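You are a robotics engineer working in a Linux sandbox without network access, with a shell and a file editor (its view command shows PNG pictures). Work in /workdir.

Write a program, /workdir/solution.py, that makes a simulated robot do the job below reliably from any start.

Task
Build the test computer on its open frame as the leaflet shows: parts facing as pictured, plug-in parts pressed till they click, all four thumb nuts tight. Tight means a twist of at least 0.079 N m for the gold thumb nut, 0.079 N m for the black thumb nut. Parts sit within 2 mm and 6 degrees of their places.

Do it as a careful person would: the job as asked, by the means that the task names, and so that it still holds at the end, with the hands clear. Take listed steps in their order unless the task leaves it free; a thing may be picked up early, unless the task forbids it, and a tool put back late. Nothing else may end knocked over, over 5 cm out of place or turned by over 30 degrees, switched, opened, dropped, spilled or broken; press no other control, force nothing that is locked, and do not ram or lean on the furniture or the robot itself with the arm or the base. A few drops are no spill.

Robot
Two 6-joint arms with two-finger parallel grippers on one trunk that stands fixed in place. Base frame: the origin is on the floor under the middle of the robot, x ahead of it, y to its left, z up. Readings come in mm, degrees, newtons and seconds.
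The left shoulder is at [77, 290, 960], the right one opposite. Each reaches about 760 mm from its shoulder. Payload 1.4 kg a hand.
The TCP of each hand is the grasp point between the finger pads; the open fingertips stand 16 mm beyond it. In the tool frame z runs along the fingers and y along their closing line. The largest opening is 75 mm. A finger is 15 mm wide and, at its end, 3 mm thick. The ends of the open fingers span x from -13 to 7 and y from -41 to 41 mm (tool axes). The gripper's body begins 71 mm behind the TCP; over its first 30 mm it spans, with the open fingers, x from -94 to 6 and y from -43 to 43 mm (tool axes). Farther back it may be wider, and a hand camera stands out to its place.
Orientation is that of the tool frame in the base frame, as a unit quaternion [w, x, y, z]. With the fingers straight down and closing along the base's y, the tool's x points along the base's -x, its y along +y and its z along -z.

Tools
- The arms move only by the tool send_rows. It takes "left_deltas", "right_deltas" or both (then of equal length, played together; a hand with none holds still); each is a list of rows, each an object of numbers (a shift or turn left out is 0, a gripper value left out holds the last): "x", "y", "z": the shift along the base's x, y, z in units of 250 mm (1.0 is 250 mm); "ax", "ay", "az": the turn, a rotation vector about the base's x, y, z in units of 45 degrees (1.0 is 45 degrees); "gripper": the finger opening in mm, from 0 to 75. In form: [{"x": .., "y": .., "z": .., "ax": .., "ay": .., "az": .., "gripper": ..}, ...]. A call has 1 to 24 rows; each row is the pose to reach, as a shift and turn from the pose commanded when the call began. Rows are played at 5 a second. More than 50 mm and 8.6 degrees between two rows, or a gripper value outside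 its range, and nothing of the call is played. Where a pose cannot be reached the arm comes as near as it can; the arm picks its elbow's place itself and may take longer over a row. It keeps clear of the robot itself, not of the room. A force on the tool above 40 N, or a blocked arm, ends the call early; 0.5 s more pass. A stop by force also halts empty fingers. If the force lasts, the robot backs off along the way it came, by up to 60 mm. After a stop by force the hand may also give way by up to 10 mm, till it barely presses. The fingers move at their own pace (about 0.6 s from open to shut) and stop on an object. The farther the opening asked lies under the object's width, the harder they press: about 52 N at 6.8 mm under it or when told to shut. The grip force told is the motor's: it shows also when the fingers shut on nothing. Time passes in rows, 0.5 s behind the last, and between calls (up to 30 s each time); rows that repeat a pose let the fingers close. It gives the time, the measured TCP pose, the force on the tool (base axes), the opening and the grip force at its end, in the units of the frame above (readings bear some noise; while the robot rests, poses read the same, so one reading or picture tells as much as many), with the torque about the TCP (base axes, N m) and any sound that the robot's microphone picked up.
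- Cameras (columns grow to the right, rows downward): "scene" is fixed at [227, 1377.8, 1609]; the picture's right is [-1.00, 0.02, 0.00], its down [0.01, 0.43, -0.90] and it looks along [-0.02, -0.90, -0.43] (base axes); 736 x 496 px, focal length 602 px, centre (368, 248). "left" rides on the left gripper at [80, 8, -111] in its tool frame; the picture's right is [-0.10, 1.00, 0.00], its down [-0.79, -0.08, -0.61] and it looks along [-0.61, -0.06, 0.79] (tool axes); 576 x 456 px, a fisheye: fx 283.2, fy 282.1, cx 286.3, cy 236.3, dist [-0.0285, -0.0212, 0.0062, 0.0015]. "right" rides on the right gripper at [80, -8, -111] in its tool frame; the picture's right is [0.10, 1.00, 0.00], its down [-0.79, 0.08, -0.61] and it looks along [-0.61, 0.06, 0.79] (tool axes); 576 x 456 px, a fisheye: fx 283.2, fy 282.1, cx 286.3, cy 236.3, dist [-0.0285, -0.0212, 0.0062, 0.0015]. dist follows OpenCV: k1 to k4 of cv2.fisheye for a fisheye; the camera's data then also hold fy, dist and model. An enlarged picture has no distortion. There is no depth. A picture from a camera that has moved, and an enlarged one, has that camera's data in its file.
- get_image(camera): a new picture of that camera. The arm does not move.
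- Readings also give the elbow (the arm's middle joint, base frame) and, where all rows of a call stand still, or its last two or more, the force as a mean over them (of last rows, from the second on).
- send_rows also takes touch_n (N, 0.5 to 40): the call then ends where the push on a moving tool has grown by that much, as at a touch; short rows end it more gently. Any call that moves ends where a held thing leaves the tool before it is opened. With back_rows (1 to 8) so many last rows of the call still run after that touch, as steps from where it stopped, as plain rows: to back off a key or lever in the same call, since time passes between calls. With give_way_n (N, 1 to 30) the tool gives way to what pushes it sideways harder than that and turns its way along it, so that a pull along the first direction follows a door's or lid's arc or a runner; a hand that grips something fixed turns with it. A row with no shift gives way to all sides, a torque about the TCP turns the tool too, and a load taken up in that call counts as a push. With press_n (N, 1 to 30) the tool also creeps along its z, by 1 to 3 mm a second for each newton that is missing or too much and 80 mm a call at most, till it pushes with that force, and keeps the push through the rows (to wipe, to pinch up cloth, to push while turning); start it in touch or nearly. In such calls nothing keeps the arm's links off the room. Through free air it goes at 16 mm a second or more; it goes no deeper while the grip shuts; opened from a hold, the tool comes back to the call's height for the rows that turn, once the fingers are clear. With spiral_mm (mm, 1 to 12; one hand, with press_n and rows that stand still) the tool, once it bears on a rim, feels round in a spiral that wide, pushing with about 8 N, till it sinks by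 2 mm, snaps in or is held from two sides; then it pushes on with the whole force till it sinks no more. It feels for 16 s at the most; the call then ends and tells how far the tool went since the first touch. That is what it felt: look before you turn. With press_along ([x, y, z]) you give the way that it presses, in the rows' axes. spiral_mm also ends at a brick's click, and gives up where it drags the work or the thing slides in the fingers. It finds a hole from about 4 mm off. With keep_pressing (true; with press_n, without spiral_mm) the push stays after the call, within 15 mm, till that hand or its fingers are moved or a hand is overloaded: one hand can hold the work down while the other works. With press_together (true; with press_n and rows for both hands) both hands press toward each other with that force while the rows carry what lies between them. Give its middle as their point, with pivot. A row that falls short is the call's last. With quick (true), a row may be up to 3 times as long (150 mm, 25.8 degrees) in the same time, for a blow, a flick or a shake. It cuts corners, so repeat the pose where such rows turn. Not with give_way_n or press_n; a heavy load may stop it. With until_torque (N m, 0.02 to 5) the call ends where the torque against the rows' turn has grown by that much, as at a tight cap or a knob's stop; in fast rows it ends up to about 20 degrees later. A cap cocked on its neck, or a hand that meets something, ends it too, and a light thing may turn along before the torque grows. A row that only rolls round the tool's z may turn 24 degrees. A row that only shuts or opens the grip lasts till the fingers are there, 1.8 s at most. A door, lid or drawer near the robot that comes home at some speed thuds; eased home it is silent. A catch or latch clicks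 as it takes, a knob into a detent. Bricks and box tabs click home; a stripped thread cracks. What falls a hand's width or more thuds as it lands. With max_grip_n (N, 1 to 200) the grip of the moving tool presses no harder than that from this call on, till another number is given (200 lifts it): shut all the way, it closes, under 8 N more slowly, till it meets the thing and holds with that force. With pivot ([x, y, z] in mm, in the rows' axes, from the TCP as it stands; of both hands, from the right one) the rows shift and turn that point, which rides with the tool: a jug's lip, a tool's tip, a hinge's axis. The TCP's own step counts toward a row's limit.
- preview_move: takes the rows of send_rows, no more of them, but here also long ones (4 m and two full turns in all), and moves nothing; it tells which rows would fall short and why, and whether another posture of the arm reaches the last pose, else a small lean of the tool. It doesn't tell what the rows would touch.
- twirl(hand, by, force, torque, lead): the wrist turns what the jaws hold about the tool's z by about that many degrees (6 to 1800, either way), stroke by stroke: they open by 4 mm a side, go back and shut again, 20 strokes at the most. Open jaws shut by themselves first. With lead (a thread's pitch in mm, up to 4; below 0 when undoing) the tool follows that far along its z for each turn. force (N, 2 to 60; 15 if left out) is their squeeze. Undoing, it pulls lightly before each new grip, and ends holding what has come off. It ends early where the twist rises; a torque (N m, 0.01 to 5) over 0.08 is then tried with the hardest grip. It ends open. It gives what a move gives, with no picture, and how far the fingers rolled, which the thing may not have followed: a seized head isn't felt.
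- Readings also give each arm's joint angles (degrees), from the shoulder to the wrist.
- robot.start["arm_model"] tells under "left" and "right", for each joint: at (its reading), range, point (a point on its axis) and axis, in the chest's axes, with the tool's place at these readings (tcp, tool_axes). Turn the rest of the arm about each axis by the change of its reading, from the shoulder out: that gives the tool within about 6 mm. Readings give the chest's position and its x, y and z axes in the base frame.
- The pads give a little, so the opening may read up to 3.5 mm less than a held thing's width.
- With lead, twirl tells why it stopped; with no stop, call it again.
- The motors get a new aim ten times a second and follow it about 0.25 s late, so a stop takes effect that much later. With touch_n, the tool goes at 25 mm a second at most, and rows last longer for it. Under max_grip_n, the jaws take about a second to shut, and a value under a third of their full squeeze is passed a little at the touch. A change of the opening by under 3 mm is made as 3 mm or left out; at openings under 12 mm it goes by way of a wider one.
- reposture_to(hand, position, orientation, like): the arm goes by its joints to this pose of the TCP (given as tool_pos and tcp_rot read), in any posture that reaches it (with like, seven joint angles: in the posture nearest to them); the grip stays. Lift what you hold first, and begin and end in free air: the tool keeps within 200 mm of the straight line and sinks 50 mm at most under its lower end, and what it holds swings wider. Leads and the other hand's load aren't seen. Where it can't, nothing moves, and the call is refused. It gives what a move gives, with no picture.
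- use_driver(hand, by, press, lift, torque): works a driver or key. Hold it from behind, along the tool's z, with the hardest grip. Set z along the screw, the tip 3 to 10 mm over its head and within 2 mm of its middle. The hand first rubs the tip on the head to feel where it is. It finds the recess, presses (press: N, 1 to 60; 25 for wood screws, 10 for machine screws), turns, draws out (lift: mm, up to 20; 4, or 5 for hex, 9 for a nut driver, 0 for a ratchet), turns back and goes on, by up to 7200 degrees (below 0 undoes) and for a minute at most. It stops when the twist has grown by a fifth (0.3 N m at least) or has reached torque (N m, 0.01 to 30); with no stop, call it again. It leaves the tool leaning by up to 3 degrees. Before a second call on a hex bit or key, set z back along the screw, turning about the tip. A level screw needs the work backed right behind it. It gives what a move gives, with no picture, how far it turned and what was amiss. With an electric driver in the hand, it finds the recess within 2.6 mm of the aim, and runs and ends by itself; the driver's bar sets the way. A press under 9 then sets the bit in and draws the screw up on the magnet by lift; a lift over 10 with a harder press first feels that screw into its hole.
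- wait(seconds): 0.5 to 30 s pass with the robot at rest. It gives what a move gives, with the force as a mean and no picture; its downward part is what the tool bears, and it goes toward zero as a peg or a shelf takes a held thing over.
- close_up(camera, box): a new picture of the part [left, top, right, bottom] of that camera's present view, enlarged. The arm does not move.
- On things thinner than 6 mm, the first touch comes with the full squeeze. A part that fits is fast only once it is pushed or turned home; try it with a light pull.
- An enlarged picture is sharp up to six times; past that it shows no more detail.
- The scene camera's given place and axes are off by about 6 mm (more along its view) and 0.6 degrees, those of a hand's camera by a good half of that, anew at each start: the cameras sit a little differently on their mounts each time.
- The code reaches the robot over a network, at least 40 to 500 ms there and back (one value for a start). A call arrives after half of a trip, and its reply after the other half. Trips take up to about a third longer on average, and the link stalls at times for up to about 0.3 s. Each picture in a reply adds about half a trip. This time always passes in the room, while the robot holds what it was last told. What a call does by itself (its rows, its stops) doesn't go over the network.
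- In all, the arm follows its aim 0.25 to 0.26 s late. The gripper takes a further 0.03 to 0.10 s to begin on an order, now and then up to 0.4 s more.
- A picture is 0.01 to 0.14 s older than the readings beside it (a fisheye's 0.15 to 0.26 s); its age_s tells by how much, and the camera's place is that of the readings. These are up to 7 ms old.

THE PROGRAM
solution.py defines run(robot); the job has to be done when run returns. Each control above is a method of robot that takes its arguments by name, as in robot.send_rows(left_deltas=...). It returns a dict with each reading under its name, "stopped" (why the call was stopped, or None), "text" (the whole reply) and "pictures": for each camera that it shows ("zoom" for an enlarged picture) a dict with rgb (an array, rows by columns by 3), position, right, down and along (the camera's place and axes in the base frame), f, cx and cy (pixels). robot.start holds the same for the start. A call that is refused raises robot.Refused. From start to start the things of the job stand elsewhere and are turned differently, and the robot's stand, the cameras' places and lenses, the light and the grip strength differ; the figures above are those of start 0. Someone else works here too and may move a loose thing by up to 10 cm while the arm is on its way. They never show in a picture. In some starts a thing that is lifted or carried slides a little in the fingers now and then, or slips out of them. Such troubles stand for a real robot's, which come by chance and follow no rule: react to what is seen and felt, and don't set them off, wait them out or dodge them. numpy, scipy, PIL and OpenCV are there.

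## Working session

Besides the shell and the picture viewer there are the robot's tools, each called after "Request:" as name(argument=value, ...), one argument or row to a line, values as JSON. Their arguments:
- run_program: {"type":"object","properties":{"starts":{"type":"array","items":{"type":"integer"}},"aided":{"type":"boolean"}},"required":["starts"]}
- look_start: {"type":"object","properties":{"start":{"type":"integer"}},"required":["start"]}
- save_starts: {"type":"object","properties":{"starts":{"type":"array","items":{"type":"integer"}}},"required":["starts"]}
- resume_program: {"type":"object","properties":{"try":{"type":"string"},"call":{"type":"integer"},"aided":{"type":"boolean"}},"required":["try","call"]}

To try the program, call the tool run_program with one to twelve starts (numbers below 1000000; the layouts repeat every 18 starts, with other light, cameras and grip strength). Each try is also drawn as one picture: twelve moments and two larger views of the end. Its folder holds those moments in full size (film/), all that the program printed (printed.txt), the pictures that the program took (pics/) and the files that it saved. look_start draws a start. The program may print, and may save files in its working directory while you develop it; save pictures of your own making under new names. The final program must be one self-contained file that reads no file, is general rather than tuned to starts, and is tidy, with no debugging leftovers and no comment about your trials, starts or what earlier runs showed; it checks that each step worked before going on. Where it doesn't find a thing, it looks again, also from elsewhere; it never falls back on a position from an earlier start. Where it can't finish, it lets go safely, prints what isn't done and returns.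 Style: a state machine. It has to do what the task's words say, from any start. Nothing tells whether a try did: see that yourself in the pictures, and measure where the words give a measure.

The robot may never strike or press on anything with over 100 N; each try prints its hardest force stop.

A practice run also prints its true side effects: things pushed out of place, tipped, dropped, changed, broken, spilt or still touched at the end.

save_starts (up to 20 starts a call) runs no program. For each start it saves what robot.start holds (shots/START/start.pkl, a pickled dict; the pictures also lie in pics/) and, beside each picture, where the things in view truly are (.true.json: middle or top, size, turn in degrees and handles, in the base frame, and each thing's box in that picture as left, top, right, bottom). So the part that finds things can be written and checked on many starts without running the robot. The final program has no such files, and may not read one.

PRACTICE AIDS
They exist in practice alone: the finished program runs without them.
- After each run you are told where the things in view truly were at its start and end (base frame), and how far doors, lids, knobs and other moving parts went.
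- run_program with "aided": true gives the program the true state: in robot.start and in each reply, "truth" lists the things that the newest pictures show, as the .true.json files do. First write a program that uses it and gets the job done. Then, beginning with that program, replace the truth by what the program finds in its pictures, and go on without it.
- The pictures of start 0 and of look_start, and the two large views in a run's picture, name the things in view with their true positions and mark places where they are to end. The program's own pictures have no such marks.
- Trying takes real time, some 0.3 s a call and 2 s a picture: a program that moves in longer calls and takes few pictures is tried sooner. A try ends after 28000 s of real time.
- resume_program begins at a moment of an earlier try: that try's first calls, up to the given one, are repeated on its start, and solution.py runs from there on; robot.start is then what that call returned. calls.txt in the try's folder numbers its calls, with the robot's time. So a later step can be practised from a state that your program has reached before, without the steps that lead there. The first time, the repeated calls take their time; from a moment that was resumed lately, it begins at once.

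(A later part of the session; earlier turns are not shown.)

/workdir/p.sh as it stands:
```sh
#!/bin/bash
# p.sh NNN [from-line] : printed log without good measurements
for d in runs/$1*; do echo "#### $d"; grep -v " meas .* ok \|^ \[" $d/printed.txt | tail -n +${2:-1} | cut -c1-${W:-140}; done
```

```bash
cd /workdir && cat src/f_arm.py src/i_skills.py
```

```text
# ---------------------------------------------------------------------- arms

class Trouble(Exception):
    """A step did not go as it should."""


class Arm:
    """One arm. Poses given to it are true ones: it allows for calibration, friction, load and soft joints."""

    STIFFNESS = np.array([80.0, 80.0, 80.0, 10.0, 10.0, 10.0]) * 1000 * np.pi / 180
    LAG = np.array([0.25, 0.75, 0.6, 0.55, 0.45, 0.33])
    RUN_UP = np.array([0.35, 0.8, 0.8, 0.8, 0.7, 0.7])

    def __init__(self, robot, side, belief):
        self.robot, self.side, self.chain = robot, side, Chain(side)
        self.posture, self.clicks = Posture(np.zeros(6), np.zeros(6)), 0
        self.note(robot.start)
        self.aim = self.posture.q.copy()
        self.lens = View(robot.start["pictures"][side])
        self.calibration = Calibration(self.chain, inverse(self.chain.tool(self.aim)) @ self.lens.read, belief)
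        self.leads = np.array([-self.LAG, self.LAG])
        self.resting = self.chain.joints(pose((350, 430 * self.chain.mirror, 1000), hand_axes(10 * self.chain.mirror, 8)))
        self.goal, self.load, self.gain, self.oriented = self.aim.copy(), None, np.ones(3), False

    @property
    def tool(self):
        return self.calibration.tool(self.posture)

    @property
    def eye(self):
        return self.calibration.eye(self.posture)

    def note(self, reply):
        w, x, y, z = reply[self.side + "_tcp_rot"]
        self.posture.q = self.chain.joints(pose(reply[self.side + "_tool_pos"], Rotation.from_quat((x, y, z, w)).as_matrix()))
        self.opening, self.force = reply[self.side + "_gripper_width"], np.array(reply[self.side + "_ft_force"])
        self.moment = np.array(reply[self.side + "_moment"])
        self.reply, self.heard = reply, " ".join(line for line in reply["text"].splitlines() if line.startswith("heard"))
        self.clicks += "click" in self.heard or "snap" in self.heard

    def picture(self, box=None):
        if box is None:
            picture = self.robot.get_image(camera=self.side)["pictures"][self.side]
        else:
            picture = self.robot.close_up(camera=self.side, box=[float(edge) for edge in box])["pictures"]["zoom"]
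        view = View(picture, gain=self.gain)
        self.posture.q = self.chain.joints(view.read @ inverse(self.calibration.mount))
        self.calibration.wander(1.0)
        view.eye = self.eye
        return view

    def yielding(self, q, force, point):
        """Degrees that the joints give way to a force at a point in the tool frame."""
        points, hinges, tool = self.chain.links(q)
        return (np.cross(apply(tool, point) - points, force) * hinges).sum(1) / self.STIFFNESS

    def command(self, q, way):
        """The joint command under which the arm stops at q when it comes from a given side."""
        aim = q + self.leads.mean(0) + way * (self.leads[1] - self.leads[0]) / 2
        if self.load is not None:
            aim = aim + self.yielding(q, UP * self.load.kind.weight, apply(self.load.local, self.load.kind.centre))
        return aim

    def play(self, aims, opening=None, **options):
        """Sends joint commands as rows."""
        aims = [np.clip(aim, np.maximum(JOINT_LOW, (-180, -180, 16, -180, -180, -180)) + 0.1, JOINT_HIGH - 0.1) for aim in aims]
        while aims:
            part, aims, start = aims[:24], aims[24:], self.chain.tool(self.aim)
            steps = [np.r_[(tool[:3, 3] - start[:3, 3]) / 250, turn_of(tool[:3, :3] @ start[:3, :3].T) / 45]
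                     for tool in map(self.chain.tool, part)]
            rows = [dict(zip(("x", "y", "z", "ax", "ay", "az"), map(float, step))) for step in steps]
            if opening is not None:
                rows[0]["gripper"] = opening
            self.note(self.robot.send_rows(**{self.side + "_deltas": rows}, **options))
            self.calibration.wander(np.abs(part[-1] - self.aim).max())
            for aim in part:
                self.posture.trend = np.clip(self.posture.trend + (aim - self.aim) / self.LAG, -1, 1)
                self.aim = aim
            if self.reply["stopped"] or "out of reach" in self.reply["text"]:
                reason = self.reply["stopped"] or "out of reach"
                self.relax()
                raise Trouble(f"the {self.side} arm was stopped: {reason}")

    def relax(self):
        """Makes the present pose the commanded one."""
        self.aim, self.goal = self.posture.q.copy(), self.posture.q.copy()
        tool = self.chain.tool(self.aim)
        x, y, z, w = Rotation.from_matrix(tool[:3, :3]).as_quat()
        self.note(self.robot.reposture_to(hand=self.side, position=tool[:3, 3].tolist(), orientation=[w, x, y, z]))

    def timed(self, aims, speed):
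        """Rows along a string of commands that start and end gently. speed: millimetres a row at the most."""
        aims = np.array([self.aim, *aims])
        shares = np.linspace(0, 1, 9)[1:, None]
        fine = np.vstack([aims[:1], *(a + shares * (b - a) for a, b in zip(aims, aims[1:]))])
        tools = [self.chain.tool(q) for q in fine]
        steps = [gap(a, b) for a, b in zip(tools, tools[1:])]
        clock = np.cumsum([0.0] + [max(far / speed, wide / min(7.5, speed / 3)) + 1e-9 for far, wide in steps])
        count = math.ceil(clock[-1]) + 2
        pace = np.minimum(np.minimum(np.arange(1, count + 1), np.arange(count, 0, -1)), 3.0)
        pace = np.full(count, 1.0) if count < 5 else pace
        while clock[-1] * pace.max() / pace.sum() > 1.0:
            pace = np.insert(pace, len(pace) // 2, pace.max())
        moments = np.cumsum(pace) / pace.sum() * clock[-1]
        rows = np.stack([np.interp(moments, clock, joint) for joint in fine.T], 1)
        return [*rows, rows[-1]]

    def commands(self, path):
        """Commands for a string of joint positions, each leading in the direction in which the joint moves."""
        aims, way, last = [], self.posture.trend, self.goal
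        for q in path:
            way = np.clip(way + (q - last) / 0.1, -1, 1)
            aims.append(self.command(q, way))
            last = q
        return aims

    def follow(self, path, speed=40.0):
        self.play(self.timed(self.commands(path), speed))
        self.goal = path[-1]

    def line(self, start, end):
        """Joint positions along the straight way between two poses."""
        count = math.ceil(max(gap(start, end)) / 8) + 1
        path = [self.calibration.exact(blend(start, end, share)) for share in np.linspace(0, 1, count + 1)[1:]]
        return [within_range(q) for q in path]

    def slide(self, tool, speed=12.0):
        self.follow(self.line(self.tool, tool), speed)

    def approach(self, tool, back):
        """Comes to a pose from a little way back, with every joint running up from a known side."""
        start = within_range(self.calibration.exact(shifted(tool, back)))
        step = self.calibration.exact(tool) - start
        way = np.where(np.abs(step) > 0.15, np.sign(step), (1, 1, 1, 1, 1, self.chain.mirror))
        q = self.calibration.exact(tool, way)
        behind = q - way * np.maximum(np.abs(step), self.RUN_UP)
        first, second, last = self.command(behind, -way), self.command(behind, way), self.command(q, way)
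        count = max(4, math.ceil(norm(back) / 6))
        rows = self.timed([first], 15.0) + [second + (last - second) * share for share in np.linspace(0, 1, count + 1)]
        self.play([*rows, last])
        self.goal, side = q, (way > 0).astype(int)
        effect = self.chain.jacobian(q) * np.repeat((1.0, 2.5), 3)[:, None]
        miss = np.clip(np.linalg.solve(effect.T @ effect + 0.8 * np.eye(6), effect.T @ effect @ (q - self.posture.q)), -1, 1)
        self.leads[side, np.arange(6)] += 0.5 * miss
        self.leads[1 - side, np.arange(6)] += 0.2 * miss
        self.leads = np.clip(self.leads, [-2.4 * self.LAG, 0 * self.LAG], [0 * self.LAG, 2.4 * self.LAG])

    def push(self, tool, force, point, rows=5):
        """Aims at a pose and leans toward it with a force that acts at a point in the tool frame."""
        q = self.calibration.exact(tool)
        aim = self.command(q, np.zeros(6)) + self.yielding(q, force, point)
        self.play([self.aim + (aim - self.aim) * share for share in (*np.linspace(0, 1, rows + 1)[1:], 1.0)])
        self.goal = self.posture.q.copy()

    def haul(self, path, force, point):
        """Moves along joint positions against a force."""
        aims = [aim + self.yielding(q, force, point) for aim, q in zip(self.commands(path), path)]
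        self.play(self.timed(aims, 6.0))
        self.goal = self.posture.q.copy()

    def stir(self, tool, radius, force, point):
        """Presses down at a pose while going round it in ever smaller circles."""
        angles = np.radians(np.arange(0, 22 * 50, 50))
        ways = np.c_[np.cos(angles), np.sin(angles), 0 * angles]
        sizes = np.linspace(1.0, 0.25, len(ways))
        path = [self.calibration.exact(shifted(tool, radius * size * way)) for size, way in zip(sizes, ways)]
        forces = [force * (0.25 * size * np.cross(UP, way) - UP) for size, way in zip(sizes, ways)]
        aims = [aim + self.yielding(q, load, point) for aim, q, load in zip(self.commands(path), path, forces)]
        q = self.calibration.exact(tool)
        self.play([*aims, *[self.command(q, np.zeros(6)) + self.yielding(q, -force * UP, point)] * 2])
        self.goal = self.posture.q.copy()

    def spin(self, tool, angle, step, force=np.zeros(3), middle=None, opening=None):
        """Turns the hand from a pose about a vertical axis, by so many degrees a row, after setting the fingers."""
        count, middle = math.ceil(abs(angle) / step), tool[:3, 3] if middle is None else middle
        shares = np.r_[0.5, np.arange(1.5, count + 1), count + 1] / (count + 1)
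        path = [self.calibration.exact(turned_about(tool, middle, rz(angle * share))) for share in shares]
        aims = [aim + self.yielding(q, force, np.zeros(3)) for aim, q in zip(self.commands(path), path)]
        self.play([self.aim] * (opening is not None) + [*aims, aims[-1]], opening, quick=step > 7)
        self.goal = path[-1]

    def grip(self, opening):
        self.note(self.robot.send_rows(**{self.side + "_deltas": [{"gripper": float(np.clip(opening, 0, 75))}] * 2}))


def within_range(q):
    return np.clip(q, np.maximum(JOINT_LOW, (-180, -180, 18, -180, -180, -180)), JOINT_HIGH)


# ---------------------------------------------------------------------- goals

class Seat:
    """Where a part belongs. rim: how far above it the part meets its socket. early: how far above it to let go."""

    good_enough = 10.0

    def __init__(self, computer, name, local, rim, forces=(5,), early=0.0):
        self.computer, self.name, self.local, self.rim, self.forces, self.early = computer, name, local, rim, forces, early
        self.screwed, self.clicked = "nut" in name, False

    def poses(self, kind):
        count = 24 if kind.repeats > 4 else kind.repeats
        return np.array([self.computer.pose @ self.local @ pose(axes=rz(360 * k / count)) for k in range(count)])

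    def options(self, planner, thing, grasps):
        """The poses that count as seated, with the cost and finger room for each arm and grasp."""
        places = self.poses(thing.kind)
        released = np.array([raised(place, 3.5 if self.screwed else self.early) for place in places])
        relief = planner.relief(thing, extra=[(thing.shape, released[0])])
        costs, rooms = planner.standing_costs(grasps, released, relief, 3.0, 2.0)
        if self.screwed:
            costs = np.max([np.roll(costs, steps, axis=0) for steps in range(7)], axis=0)
        return places, costs, rooms


class Aside:
    """Any free place on the bench outside a banned region."""

    good_enough = 40.0

    def __init__(self, banned):
        self.banned = banned

    def options(self, planner, thing, grasps):
        relief = planner.relief(thing)
        places = planner.bench_places(thing.kind, relief, thing.kind.rests, self.banned)
        costs, rooms = planner.standing_costs(grasps, places, relief)
        return places, costs + 6.0 * (places[:, 2, 2] < 0.9)[:, None, None], rooms


def seats(computer):
    """The leaflet's steps in their order."""
    def on_board(x, y, z):
        return pose(np.add(BOARD_ON_FRAME, (x, y, z)))

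    x, y = CPU_AT
    firm = (6, 12, 18, 23, 27)
    steps = [("mainboard", on_board(0, 0, 0), 9.3),
             *(("gold nut", on_board(-HOLE_SPREAD, side * HOLE_SPREAD, 0), 7.7, (), 8.5) for side in (1, -1)),
             ("processor", on_board(x, y, 3.4), 2.4),
             ("contact frame", on_board(x, y, 5.9), 13.7),
             ("heat sink", on_board(-13, 53, 1), 3.8, firm),
             *(("black nut", on_board(x, y + side * STUD_SPREAD, 12.9), 6.7, (), 6.5) for side in (1, -1)),
             ("power module", on_board(-4, -76, 1), 9.9, firm),
             *(("memory", on_board(slot, 0, 1), 5.9, firm) for slot in (-44, -63)),
             ("cooler", on_board(x, y, 7.6), 5.3, firm),
             ("fan", on_board(x + CRADLE_AT[0], y, 7.6 + CRADLE_AT[2] + 40), 18.0, firm),
             ("button", pose((-62, -99, PLATE_TOP)), 5.2, firm),
             ("drive", pose((35, -101, PLATE_TOP + 1)), 21.0, firm),
             ("card", on_board(16, 76, 1), 9.3, firm)]
    return [Seat(computer, *step) for step in steps]


# --------------------------------------------------------------------- skills

SLIDING, SLIPPED = variances((0.2, 0.05, 0.2, 0.1, 0.5, 0.1)), variances((5.0, 0.7, 5.0, 2.0, 14.0, 2.0))
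STANDING, NUDGED = variances((0.1, 0.1, 0.02, 0.02, 0.02, 0.05)), variances((6.0, 6.0, 0.2, 0.1, 0.1, 3.0))
TOPPLED = variances((3.0, 3.0, 3.0, 6.0, 6.0, 5.0))
OUTLOOKS = (((400, 430, 1000), 10, 5), ((400, 150, 1000), -20, 5), ((500, 130, 990), -25, 20), ((520, 380, 990), -15, 20))


def settled(kind, frame, floor):
    """The resting pose nearest to a pose."""
    best = None
    for rest, k in itertools.product(kind.rests, range(kind.repeats)):
        rest = rest @ pose(axes=rz(360 * k / kind.repeats))
        swing = frame[:3, :3] @ rest[:3, :3].T
        if best is None or swing[2, 2] > best[0]:
            best = swing[2, 2], pose(axes=rz(heading(swing))) @ rest
    return shifted(best[1], np.r_[(apply(frame, kind.centre) - apply(best[1], kind.centre))[:2], floor])


class Skills:
    """What the hands can do, each with a check that it worked."""

    def __init__(self, scene):
        self.scene, self.planner, self.arms = scene, Planner(scene), scene.arms

    # ---- moving and looking

    def travel(self, arm, q):
        if self.scene.bench.local is None or not arm.oriented:
            arm.follow([q])
        else:
            arm.follow(self.planner.way(arm, q), 40.0 if arm.load is None else 30.0)

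    def go(self, arm, tool):
        self.travel(arm, within_range(arm.calibration.exact(tool)))

    def park(self, arm):
        if np.abs(arm.goal - arm.resting).max() > 1.0:
            self.travel(arm, arm.resting)

    def make_way(self, arm):
< truncated lines 297-330 >
...lf.arms.index(arm), 0]) or gap(move.place, thing.pose)[0] > 15:
            return False
        arm.grip(move.width + 2 * Relief.GAPS[rooms[0, 0]])
        arm.slide(raised(thing.pose @ move.grasp, 12.0))
        self.close_on(arm, thing, move.grasp, move.width, 10.0 * UP)
        arm.slide(raised(arm.tool, 35.0), 8.0)
        self.check_hold(arm)
        return True

    def headroom(self, thing, grasp):
        """How far to raise a grasp so that the fingers are over the thing."""
        tips = apply(thing.pose @ grasp, (0, 0, TIP))
        return max(apply(thing.pose, thing.shape.corners)[:, 2].max() - tips[2] + 18.0, 35.0)

    def close_on(self, arm, thing, grasp, width, back):
        """Brings the open fingers round a thing and takes it."""
        self.pinch(arm, thing, grasp, width, back)
        held = inverse(thing.pose) @ arm.tool
        square = turn(np.degrees(np.cross(held[:3, 1], grasp[:3, 1]))) if thing.kind.repeats <= 4 else np.eye(3)
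        held = pose(held[:3, 3] + grasp[:3, 1] * ((grasp[:3, 3] - held[:3, 3]) @ grasp[:3, 1]), square @ held[:3, :3])
        thing.put(inverse(held), variances((1.6, 0.5, 1.4, 1.2, 3.0, 1.2)), arm)
        arm.load, thing.width = thing, width

    def pinch(self, arm, thing, grasp, width, back):
        for attempt in range(4):
            arm.approach(thing.pose @ grasp, back)
            if attempt == 0 and not self.scene.look_at(arm, thing):
                raise Trouble(f"the {thing.name} is not between the fingers")
            miss = (inverse(thing.pose @ grasp) @ arm.tool)[:3, 3]
            trace("close_on miss", miss)
            if np.all(np.abs(miss) < (1.5, 1.5, 1.0)):
                break
        arm.grip(0)
        trace("gripped", arm.opening, width)
        if not -4.0 < arm.opening - width < 2.5:
            arm.grip(width + 12)
            raise Trouble(f"the fingers shut to {arm.opening:.0f} mm on the {thing.name}")

    def check_hold(self, arm):
        thing = arm.load
        if arm.opening < thing.width - 4.5:
            self.lose(arm)
            raise Trouble(f"the {thing.name} slipped out of the fingers")

    def lose(self, arm):
        arm.load.local, arm.load.hand, arm.load = None, None, None

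    def let_go(self, arm, opening, spread=(1.0, 1.0, 1.0, 1.5, 1.5, 2.0)):
        thing, place = arm.load, arm.load.pose
        arm.grip(opening)
        thing.put(place, variances(spread))
        arm.load = None

    def put_down(self, move):
        arm, thing = move.arm, move.arm.load
        self.make_way(arm)
        self.go(arm, raised(move.place, 22.0) @ inverse(thing.local))
        self.check_hold(arm)
        self.scene.belief.loosen(thing, SLIDING)
        self.scene.look_at(arm, thing, 0.4)
        arm.approach(raised(move.place, 4.0) @ inverse(thing.local), 10.0 * UP)
        arm.slide(raised(move.place, -2.5) @ inverse(thing.local), 2.5)
        self.ease(arm)
        self.let_go(arm, move.opening)
        thing.local = settled(thing.kind, thing.local, apply(move.place, thing.shape.corners)[:, 2].min())
        self.withdraw(arm, self.headroom(thing, inverse(thing.pose) @ arm.tool))

    def hand_over(self, move, thing):
        giver, taker, scene = thing.hand, move.arm, self.scene
        self.make_way(giver)
        self.go(giver, move.place @ inverse(thing.local))
        self.check_hold(giver)
        scene.belief.loosen(thing, SLIDING)
        scene.look_at(giver, thing, 0.4)
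        taker.grip(move.opening)
        self.go(taker, thing.pose @ move.grasp @ pose((0, 0, -55)))
        if not scene.look_at(taker, thing, 0.4):
            raise Trouble(f"the {taker.side} hand does not see the {thing.name} in the other one")
        taker.slide(thing.pose @ move.grasp @ pose((0, 0, -12)))
        width = thing.width
        self.close_on(taker, thing, move.grasp, move.width, -10.0 * taker.tool[:3, 2])
        giver.load = None
        taker.slide(taker.tool)
        giver.grip(width + 14)
        giver.slide(giver.tool @ pose((0, 0, -55)), 10.0)
        self.park(giver)
        self.check_hold(taker)

    def draw(self, move):
        """Draws the frame along by one of its studs."""
        arm, scene, frame = move.arm, self.scene, self.scene.computer
        self.make_way(arm)
        self.go(arm, raised(frame.pose @ move.grasp, 35.0))
        if not scene.look_at(arm, frame):
            frame.local = None
            raise Trouble("the frame is not where it was")
        arm.grip(move.opening)
        arm.slide(raised(frame.pose @ move.grasp, 12.0))
        self.pinch(arm, frame, move.grasp, move.width, 10.0 * UP)
        start, tips = arm.tool, (0, 0, TIP - 4)
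        arm.haul(arm.line(start, shifted(start, move.shift)), 8.0 * unit(move.shift), tips)
        trace("drawn", move.shift, apply(arm.tool, tips) - apply(start, tips), gap(start, arm.tool), arm.force, arm.opening)
        arm.push(arm.tool, np.zeros(3), tips)
        shift = (apply(arm.tool, tips) - apply(start, tips)) * (1, 1, 0)
        stud = min(STUDS, key=lambda stud: norm(move.grasp[:2, 3] - stud))
        frame.put(self.planner.towed(frame.pose, stud, shift)[-1], variances((6, 6, 0.2, 0.1, 0.1, 5)))
        arm.grip(move.opening)
        self.withdraw(arm, 60.0)
        arm.grip(75)
        if not scene.measure(arm, scene.picture(arm), frame):
            frame.local = None

    def ease(self, arm):
        arm.push(arm.tool, -2.0 * UP, apply(arm.load.local, arm.load.shape.middle), 3)

    def withdraw(self, arm, height=40.0):
        arm.slide(raised(arm.tool, height), 8.0)

    # ---- fitting

    def place(self, seat):
        return self.scene.computer.pose @ seat.local

    def miss(self, thing, seat):
        """The largest sideways error at the lower corners of a part, and their least and greatest height."""
        feet = thing.shape.corners[thing.shape.corners[:, 2] < thing.shape.low[2] + 0.5]
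        if thing.kind.repeats > 4:
            feet = feet.mean(0, keepdims=True)
        errors = apply(inverse(self.place(seat)) @ thing.pose, feet) - feet
        return errors[np.hypot(errors[:, 0], errors[:, 1]).argmax(), :2], np.array([errors[:, 2].min(), errors[:, 2].max()])

    def sight_in(self, arm, thing, seat):
        """Measures a part and the computer in one picture."""
        scene = self.scene
        points = apply(thing.pose, thing.shape.corners)
        points = np.vstack([points[points[:, 2] < points[:, 2].min() + 70], self.place(seat)[:3, 3]])
        view = scene.zoom(arm, points, 22.0) if thing.shape.radius < 100 else scene.picture(arm)
        if not self.follow(arm, view, scene.computer, STANDING, NUDGED):
            raise Trouble("the computer is not where it was")
        if not self.follow(arm, view, thing, *((SLIDING, SLIPPED) if thing.hand else (STANDING, TOPPLED))):
            raise Trouble(f"the {thing.name} is not seen where it should be")

    def follow(self, arm, view, thing, *changes):
        """Measures a thing that may have moved a little or, failing that, a good deal."""
        for change in changes:
            self.scene.belief.loosen(thing, change)
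            if self.scene.measure(arm, view, thing, 0.42):
                return True
        return False

    def hover(self, arm, thing, seat):
        """Brings a held part just over its socket."""
        for attempt in range(4):
            arm.approach(raised(self.place(seat), seat.rim + 2.5) @ inverse(thing.local), 10.0 * UP)
            if attempt == 0:
                self.check_hold(arm)
                self.sight_in(arm, thing, seat)
            across, heights = self.miss(thing, seat)
            trace("hover", across, heights.min(), heights.max(), arm.goal - arm.posture.q)
            if norm(across) < 1.0 + 0.2 * attempt:
                return

    def lower(self, arm, thing, seat, height):
        """Aims a held part at a height over its place."""
        arm.slide(raised(self.place(seat), height) @ inverse(thing.local), 2.5)
        trace("lower", *self.miss(thing, seat), arm.force, arm.heard)

    def bear_down(self, arm, thing, seat, force):
        """Presses a held part straight down where it stands."""
        arm.push(arm.tool, -force * UP, apply(thing.local, (0, 0, thing.shape.low[2])))
        trace("bear", force, *self.miss(thing, seat), arm.force, arm.heard)

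    def inside(self, thing, seat):
        across, heights = self.miss(thing, seat)
        return norm(across) < 2.2 and heights.max() < seat.rim - min(2.2, 0.4 * seat.rim)

    def carry_to(self, arm, thing, seat):
        self.make_way(arm)
        self.go(arm, raised(self.place(seat), seat.rim + 16.0) @ inverse(thing.local))
        self.check_hold(arm)
        self.sight_in(arm, thing, seat)

    def insert(self, arm, thing, seat):
        """Gets a held part into its socket, feeling round for it if it lands on the rim."""
        for radius in (1.5, 2.0, 2.0, 2.5, 3.0):
            self.hover(arm, thing, seat)
            self.lower(arm, thing, seat, seat.rim - 3.0)
            if not self.inside(thing, seat):
                self.bear_down(arm, thing, seat, 4.0)
            if not self.inside(thing, seat):
                foot = apply(thing.local, (0, 0, thing.shape.low[2]))
                arm.stir(raised(self.place(seat), seat.rim - 1.0) @ inverse(thing.local), radius, 4.0, foot)
                trace("stir", *self.miss(thing, seat), arm.force, arm.heard)
            if self.inside(thing, seat):
                return
        raise Trouble(f"the {thing.name} does not go into its place")

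    def press_home(self, arm, thing, seat):
        """Presses a held part ever harder until it clicks."""
        for force in seat.forces:
            if not arm.clicks:
                self.bear_down(arm, thing, seat, force)

    def fit(self, move, seat):
        """Sets a held part into its place and lets go of it."""
        arm, thing = move.arm, move.arm.load
        self.carry_to(arm, thing, seat)
        arm.clicks = 0
        self.insert(arm, thing, seat)
        self.lower(arm, thing, seat, seat.early - 1.5)
        self.press_home(arm, thing, seat)
        seat.clicked = arm.clicks > 0
        self.ease(arm)
        self.let_go(arm, move.opening)
        self.withdraw(arm, self.headroom(thing, inverse(thing.pose) @ arm.tool))

    # ---- thumb nuts

    def orbit(self, arm, tool, middle, relief):
        """How far a hand can go round a vertical axis from a pose: clockwise (below zero) and the other way."""
        angles = np.arange(-240, 241, 10)
        tools = np.array([turned_about(tool, middle, rz(angle)) for angle in angles])
        q = arm.calibration.roughly(tools)
        free = (leeway(q) > 5) & np.isfinite(self.planner.reach_costs(arm, tools)) & (q[:, 2] > 38)
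        free &= (relief.room(tools, np.full(len(tools), 15.0)) >= 0) & (np.abs(q[:, 5] - q[24, 5]) < np.abs(angles) + 60)
        return angles[(angles < 0) & ~free].max(initial=-250) + 10, angles[(angles > 0) & ~free].min(initial=250) - 10

    def start_nut(self, arm, thing, seat):
        """Gets a held nut onto its stud and turns it until it holds against a light pull."""
        for _ in range(3):
            self.insert(arm, thing, seat)
            start, middle = arm.tool, thing.pose[:3, 3]
            angle = max(self.orbit(arm, raised(start, 6.0), middle, self.planner.relief())[0], -120)
            arm.spin(start, angle, 7.0, -4.0 * UP, middle)
            low = self.miss(thing, seat)[1].max()
            arm.push(arm.tool, 6.0 * UP, np.zeros(3))
            high = self.miss(thing, seat)[1].max()
            trace("start nut", angle, low, high, arm.force)
            if high < low + 1.8 and low < seat.rim - 2.0:
                self.ease(arm)
                return
            self.withdraw(arm, 12.0)
            arm.spin(arm.tool, -angle, 12.0)
        raise Trouble(f"the {thing.name} does not catch its thread")

    def strokes(self, arm, thing, seat):
        """The hand pose at the end of the longest handy stroke round a nut's place, and that stroke's angle."""
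        middle, relief, best = self.place(seat)[:3, 3], self.planner.relief(thing), None
        way = middle - arm.chain.base
        for pitch in (0, 10, 20, 30, 40):
            axes = hand_axes(math.degrees(math.atan2(way[1], way[0])), pitch)
            tool = pose(middle + UP * (seat.early + 3.0 + 0.06 * pitch) - axes[:, 2] * (TIP - 3.0), axes)
            first, last = self.orbit(arm, tool, middle, relief)
            if best is None or last - first - 1.5 * pitch > best[0]:
                best = last - first - 1.5 * pitch, turned_about(tool, middle, rz(first)), last - first
        if best[2] < 40:
            raise Trouble(f"the {arm.side} hand cannot go round the {thing.name}")
        return best[1:]

    def run_down(self, arm, thing, seat):
        """Turns a started nut stroke by stroke until the wrist feels it tight."""
        middle = self.place(seat)[:3, 3]
        end, angle = self.strokes(arm, thing, seat)
        trace("strokes", end[2, 2], angle)
        self.turn_to(arm, end, middle)
        for _ in range(math.ceil(3200 / angle)):
            arm.spin(end, angle, 20.0, middle=middle, opening=21.0)
            arm.spin(turned_about(end, middle, rz(angle)), -angle, 15.0, middle=middle, opening=0.0)
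            twist = arm.chain.mirror * (arm.posture.q[5] - arm.aim[5])
            trace("stroke", twist, arm.moment[2], arm.opening, (arm.tool - end)[:3, 3], arm.heard)
            if arm.opening < 10.0:
                raise Trouble(f"the {thing.name} has left its stud")
            if twist > 1.5:
                return
        raise Trouble(f"the {thing.name} does not get tight")

    def turn_to(self, arm, tool, middle):
        """Takes open fingers that stand round a nut to another such pose."""
        self.withdraw(arm, 18.0)
        arm.follow([arm.calibration.exact(raised(tool, 18.0))])
        arm.approach(raised(tool, 9.0), 9.0 * UP)
        arm.slide(tool, 3.0)

    def fasten(self, move, seat):
        arm, thing = move.arm, move.arm.load
        self.carry_to(arm, thing, seat)
        self.start_nut(arm, thing, seat)
        self.let_go(arm, 21.0)
        self.run_down(arm, thing, seat)
        arm.grip(21.0)
        thing.put(self.place(seat), variances((0.3, 0.3, 1.5, 0.5, 0.5, 1.0)))
        seat.clicked = True
        self.withdraw(arm, 25.0)

    def inspect(self, arm, thing, seat):
        """Looks at a part that has been let go of. Gives its sideways error and its height over its place."""
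        arm.grip(75)
        self.sight_in(arm, thing, seat)
        across, heights = self.miss(thing, seat)
        trace("inspect", across, heights.min(), heights.max())
        return norm(across), heights.max()

    def join(self, thing, seat):
        """Makes a fitted part one with the computer."""
        computer = self.scene.computer
        computer.shape = joined([(computer.shape, pose()), (thing.shape, seat.local)])
        self.scene.things.remove(thing)
        thing.local = None
```

```bash
cd /workdir && sed -n 104,145p src/i_skills.py; ./p.sh 039_start10 | tail -20; ls runs/039_start10 runs/039_start10/film
```

```text
        if np.abs(arm.goal - arm.resting).max() > 1.0:
            self.travel(arm, arm.resting)

    def make_way(self, arm):
        """Sends the other arm out of the way."""
        self.park(self.arms[arm is self.arms[0]])

    def look_from(self, arm, outlook, first=False):
        (x, y, z), yaw, pitch = outlook
        mirror = arm.chain.mirror
        self.make_way(arm)
        self.travel(arm, arm.chain.joints(pose((x, y * mirror, z), hand_axes(yaw * mirror, pitch))))
        if arm.load is None and arm.opening < 70:
            arm.grip(75)
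        if not arm.oriented:
            self.scene.calibrate(arm)
        if first:
            self.scene.orient(arm)
        if arm.oriented:
            self.scene.scan(arm)

    # ---- taking and leaving

    def pick(self, move, thing):
        """Takes a thing from above. False if it turns out to lie otherwise than planned."""
        arm, scene = move.arm, self.scene
        self.make_way(arm)
        if arm.opening < 70:
            arm.grip(75)
        self.go(arm, raised(thing.pose @ move.grasp, self.headroom(thing, move.grasp)))
        scene.belief.loosen(thing, variances((1.0, 1.0, 0.1, 0.2, 0.2, 2.0)))
        if not self.scene.look_at(arm, thing):
            thing.local = None
            scene.scan(arm)
            return False
        grasp = Grasps([move.grasp], [move.width], [0.0])
        costs, rooms = self.planner.standing_costs(grasp, thing.pose[None], self.planner.relief())
        if not np.isfinite(costs[0, self.arms.index(arm), 0]) or gap(move.place, thing.pose)[0] > 15:
            return False
        arm.grip(move.width + 2 * Relief.GAPS[rooms[0, 0]])
        arm.slide(raised(thing.pose @ move.grasp, 12.0))
        self.close_on(arm, thing, move.grasp, move.width, 10.0 * UP)
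016 iden fan           BAD q0.48 s0.39 c0.58 n256 su4.1 tw[ 11.9 -16.8  -0.3   7.6   6.6  -3.9] @[511.2 -24.  783.7]
017 iden heat sink     ok  q0.71 s0.73 c0.69 n523 su2.1 tw[-2.7 -1.7 -1.3 -0.1  0.3  9. ] @[307.5  27.4 738.7]
018 iden black nut     ok  q0.66 s0.78 c0.56 n146 su1.8 tw[-1.2  1.9  3.5  0.9 -0.1 -1.4] @[357.8  29.3 743.5]
020 meas cooler        BAD q0.11 s0.06 c0.23 n561 su1.5 tw[ 0.7  1.1  0.1 -0.5  0.9  0.1] @[561.5 -75.1 743.9]
024 iden cooler        ok  q0.67 s0.56 c0.79 n74 su1.2 tw[-4.4  5.   0.3 -0.4 -0.1  9.5] @[ 562.7 -272.5  805.7]
025 iden fan           ok  q0.77 s0.82 c0.72 n382 su1.2 tw[ 4.  -0.8 -2.3 -0.4  0.3  7.3] @[504.3 -36.6 781.7]
== checkpoint 62 arrange None t=56 real=95
choose heat sink pick left 1.34 33.4 [-0. -0. -1.] [307.57  27.42 739.98]
== checkpoint 62 pick heat sink t=56 real=99
close_on miss [1.92 2.75 1.11]
close_on miss [0.14 0.31 1.78]
close_on miss [ 0.29 -0.08  0.45]
gripped 19.0 20.0
== checkpoint 73 arrange heat sink t=84 real=123
choose heat sink deliver left 0.39 33.4 [-0.  0. -1.] [350. 540. 740.]
== checkpoint 73 deliver heat sink t=84 real=124
== checkpoint 73 put_down heat sink t=84 real=124
   #74 send_rows [] stopped in row 23 (left hand): the held thing left the tool; the commanded pose is now the measured one []
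Trouble in 'put_down': the left arm was stopped: stopped in row 23 (left hand): the held thing left the tool; the commanded pose is now the 
== checkpoint 75 recover heat sink t=90 real=131
runs/039_start10:
calls.txt
ck0000.pkl
ck0062.pkl
ck0073.pkl
ck0075.pkl
film
film.png
m001.jpg
m002.jpg
m003.jpg
m004.jpg
m005.jpg
m006.jpg
m007.jpg
m008.jpg
m009.jpg
m010.jpg
m011.jpg
m012.jpg
m013.jpg
m014.jpg
m015.jpg
m016.jpg
m017.jpg
m018.jpg
m019.jpg
m020.jpg
m021.jpg
m022.jpg
m023.jpg
m024.jpg
m025.jpg
m026.jpg
m027.jpg
m028.jpg
m029.jpg
m030.jpg
m031.jpg
m032.jpg
m033.jpg
m034.jpg
m035.jpg
pics
printed.txt
solution.py

runs/039_start10/film:
00_0s.png
01_6s.png
02_20s.png
03_26s.png
04_31s.png
05_44s.png
06_50s.png
07_63s.png
08_69s.png
09_76s.png
10_89s.png
11_90s.png
```

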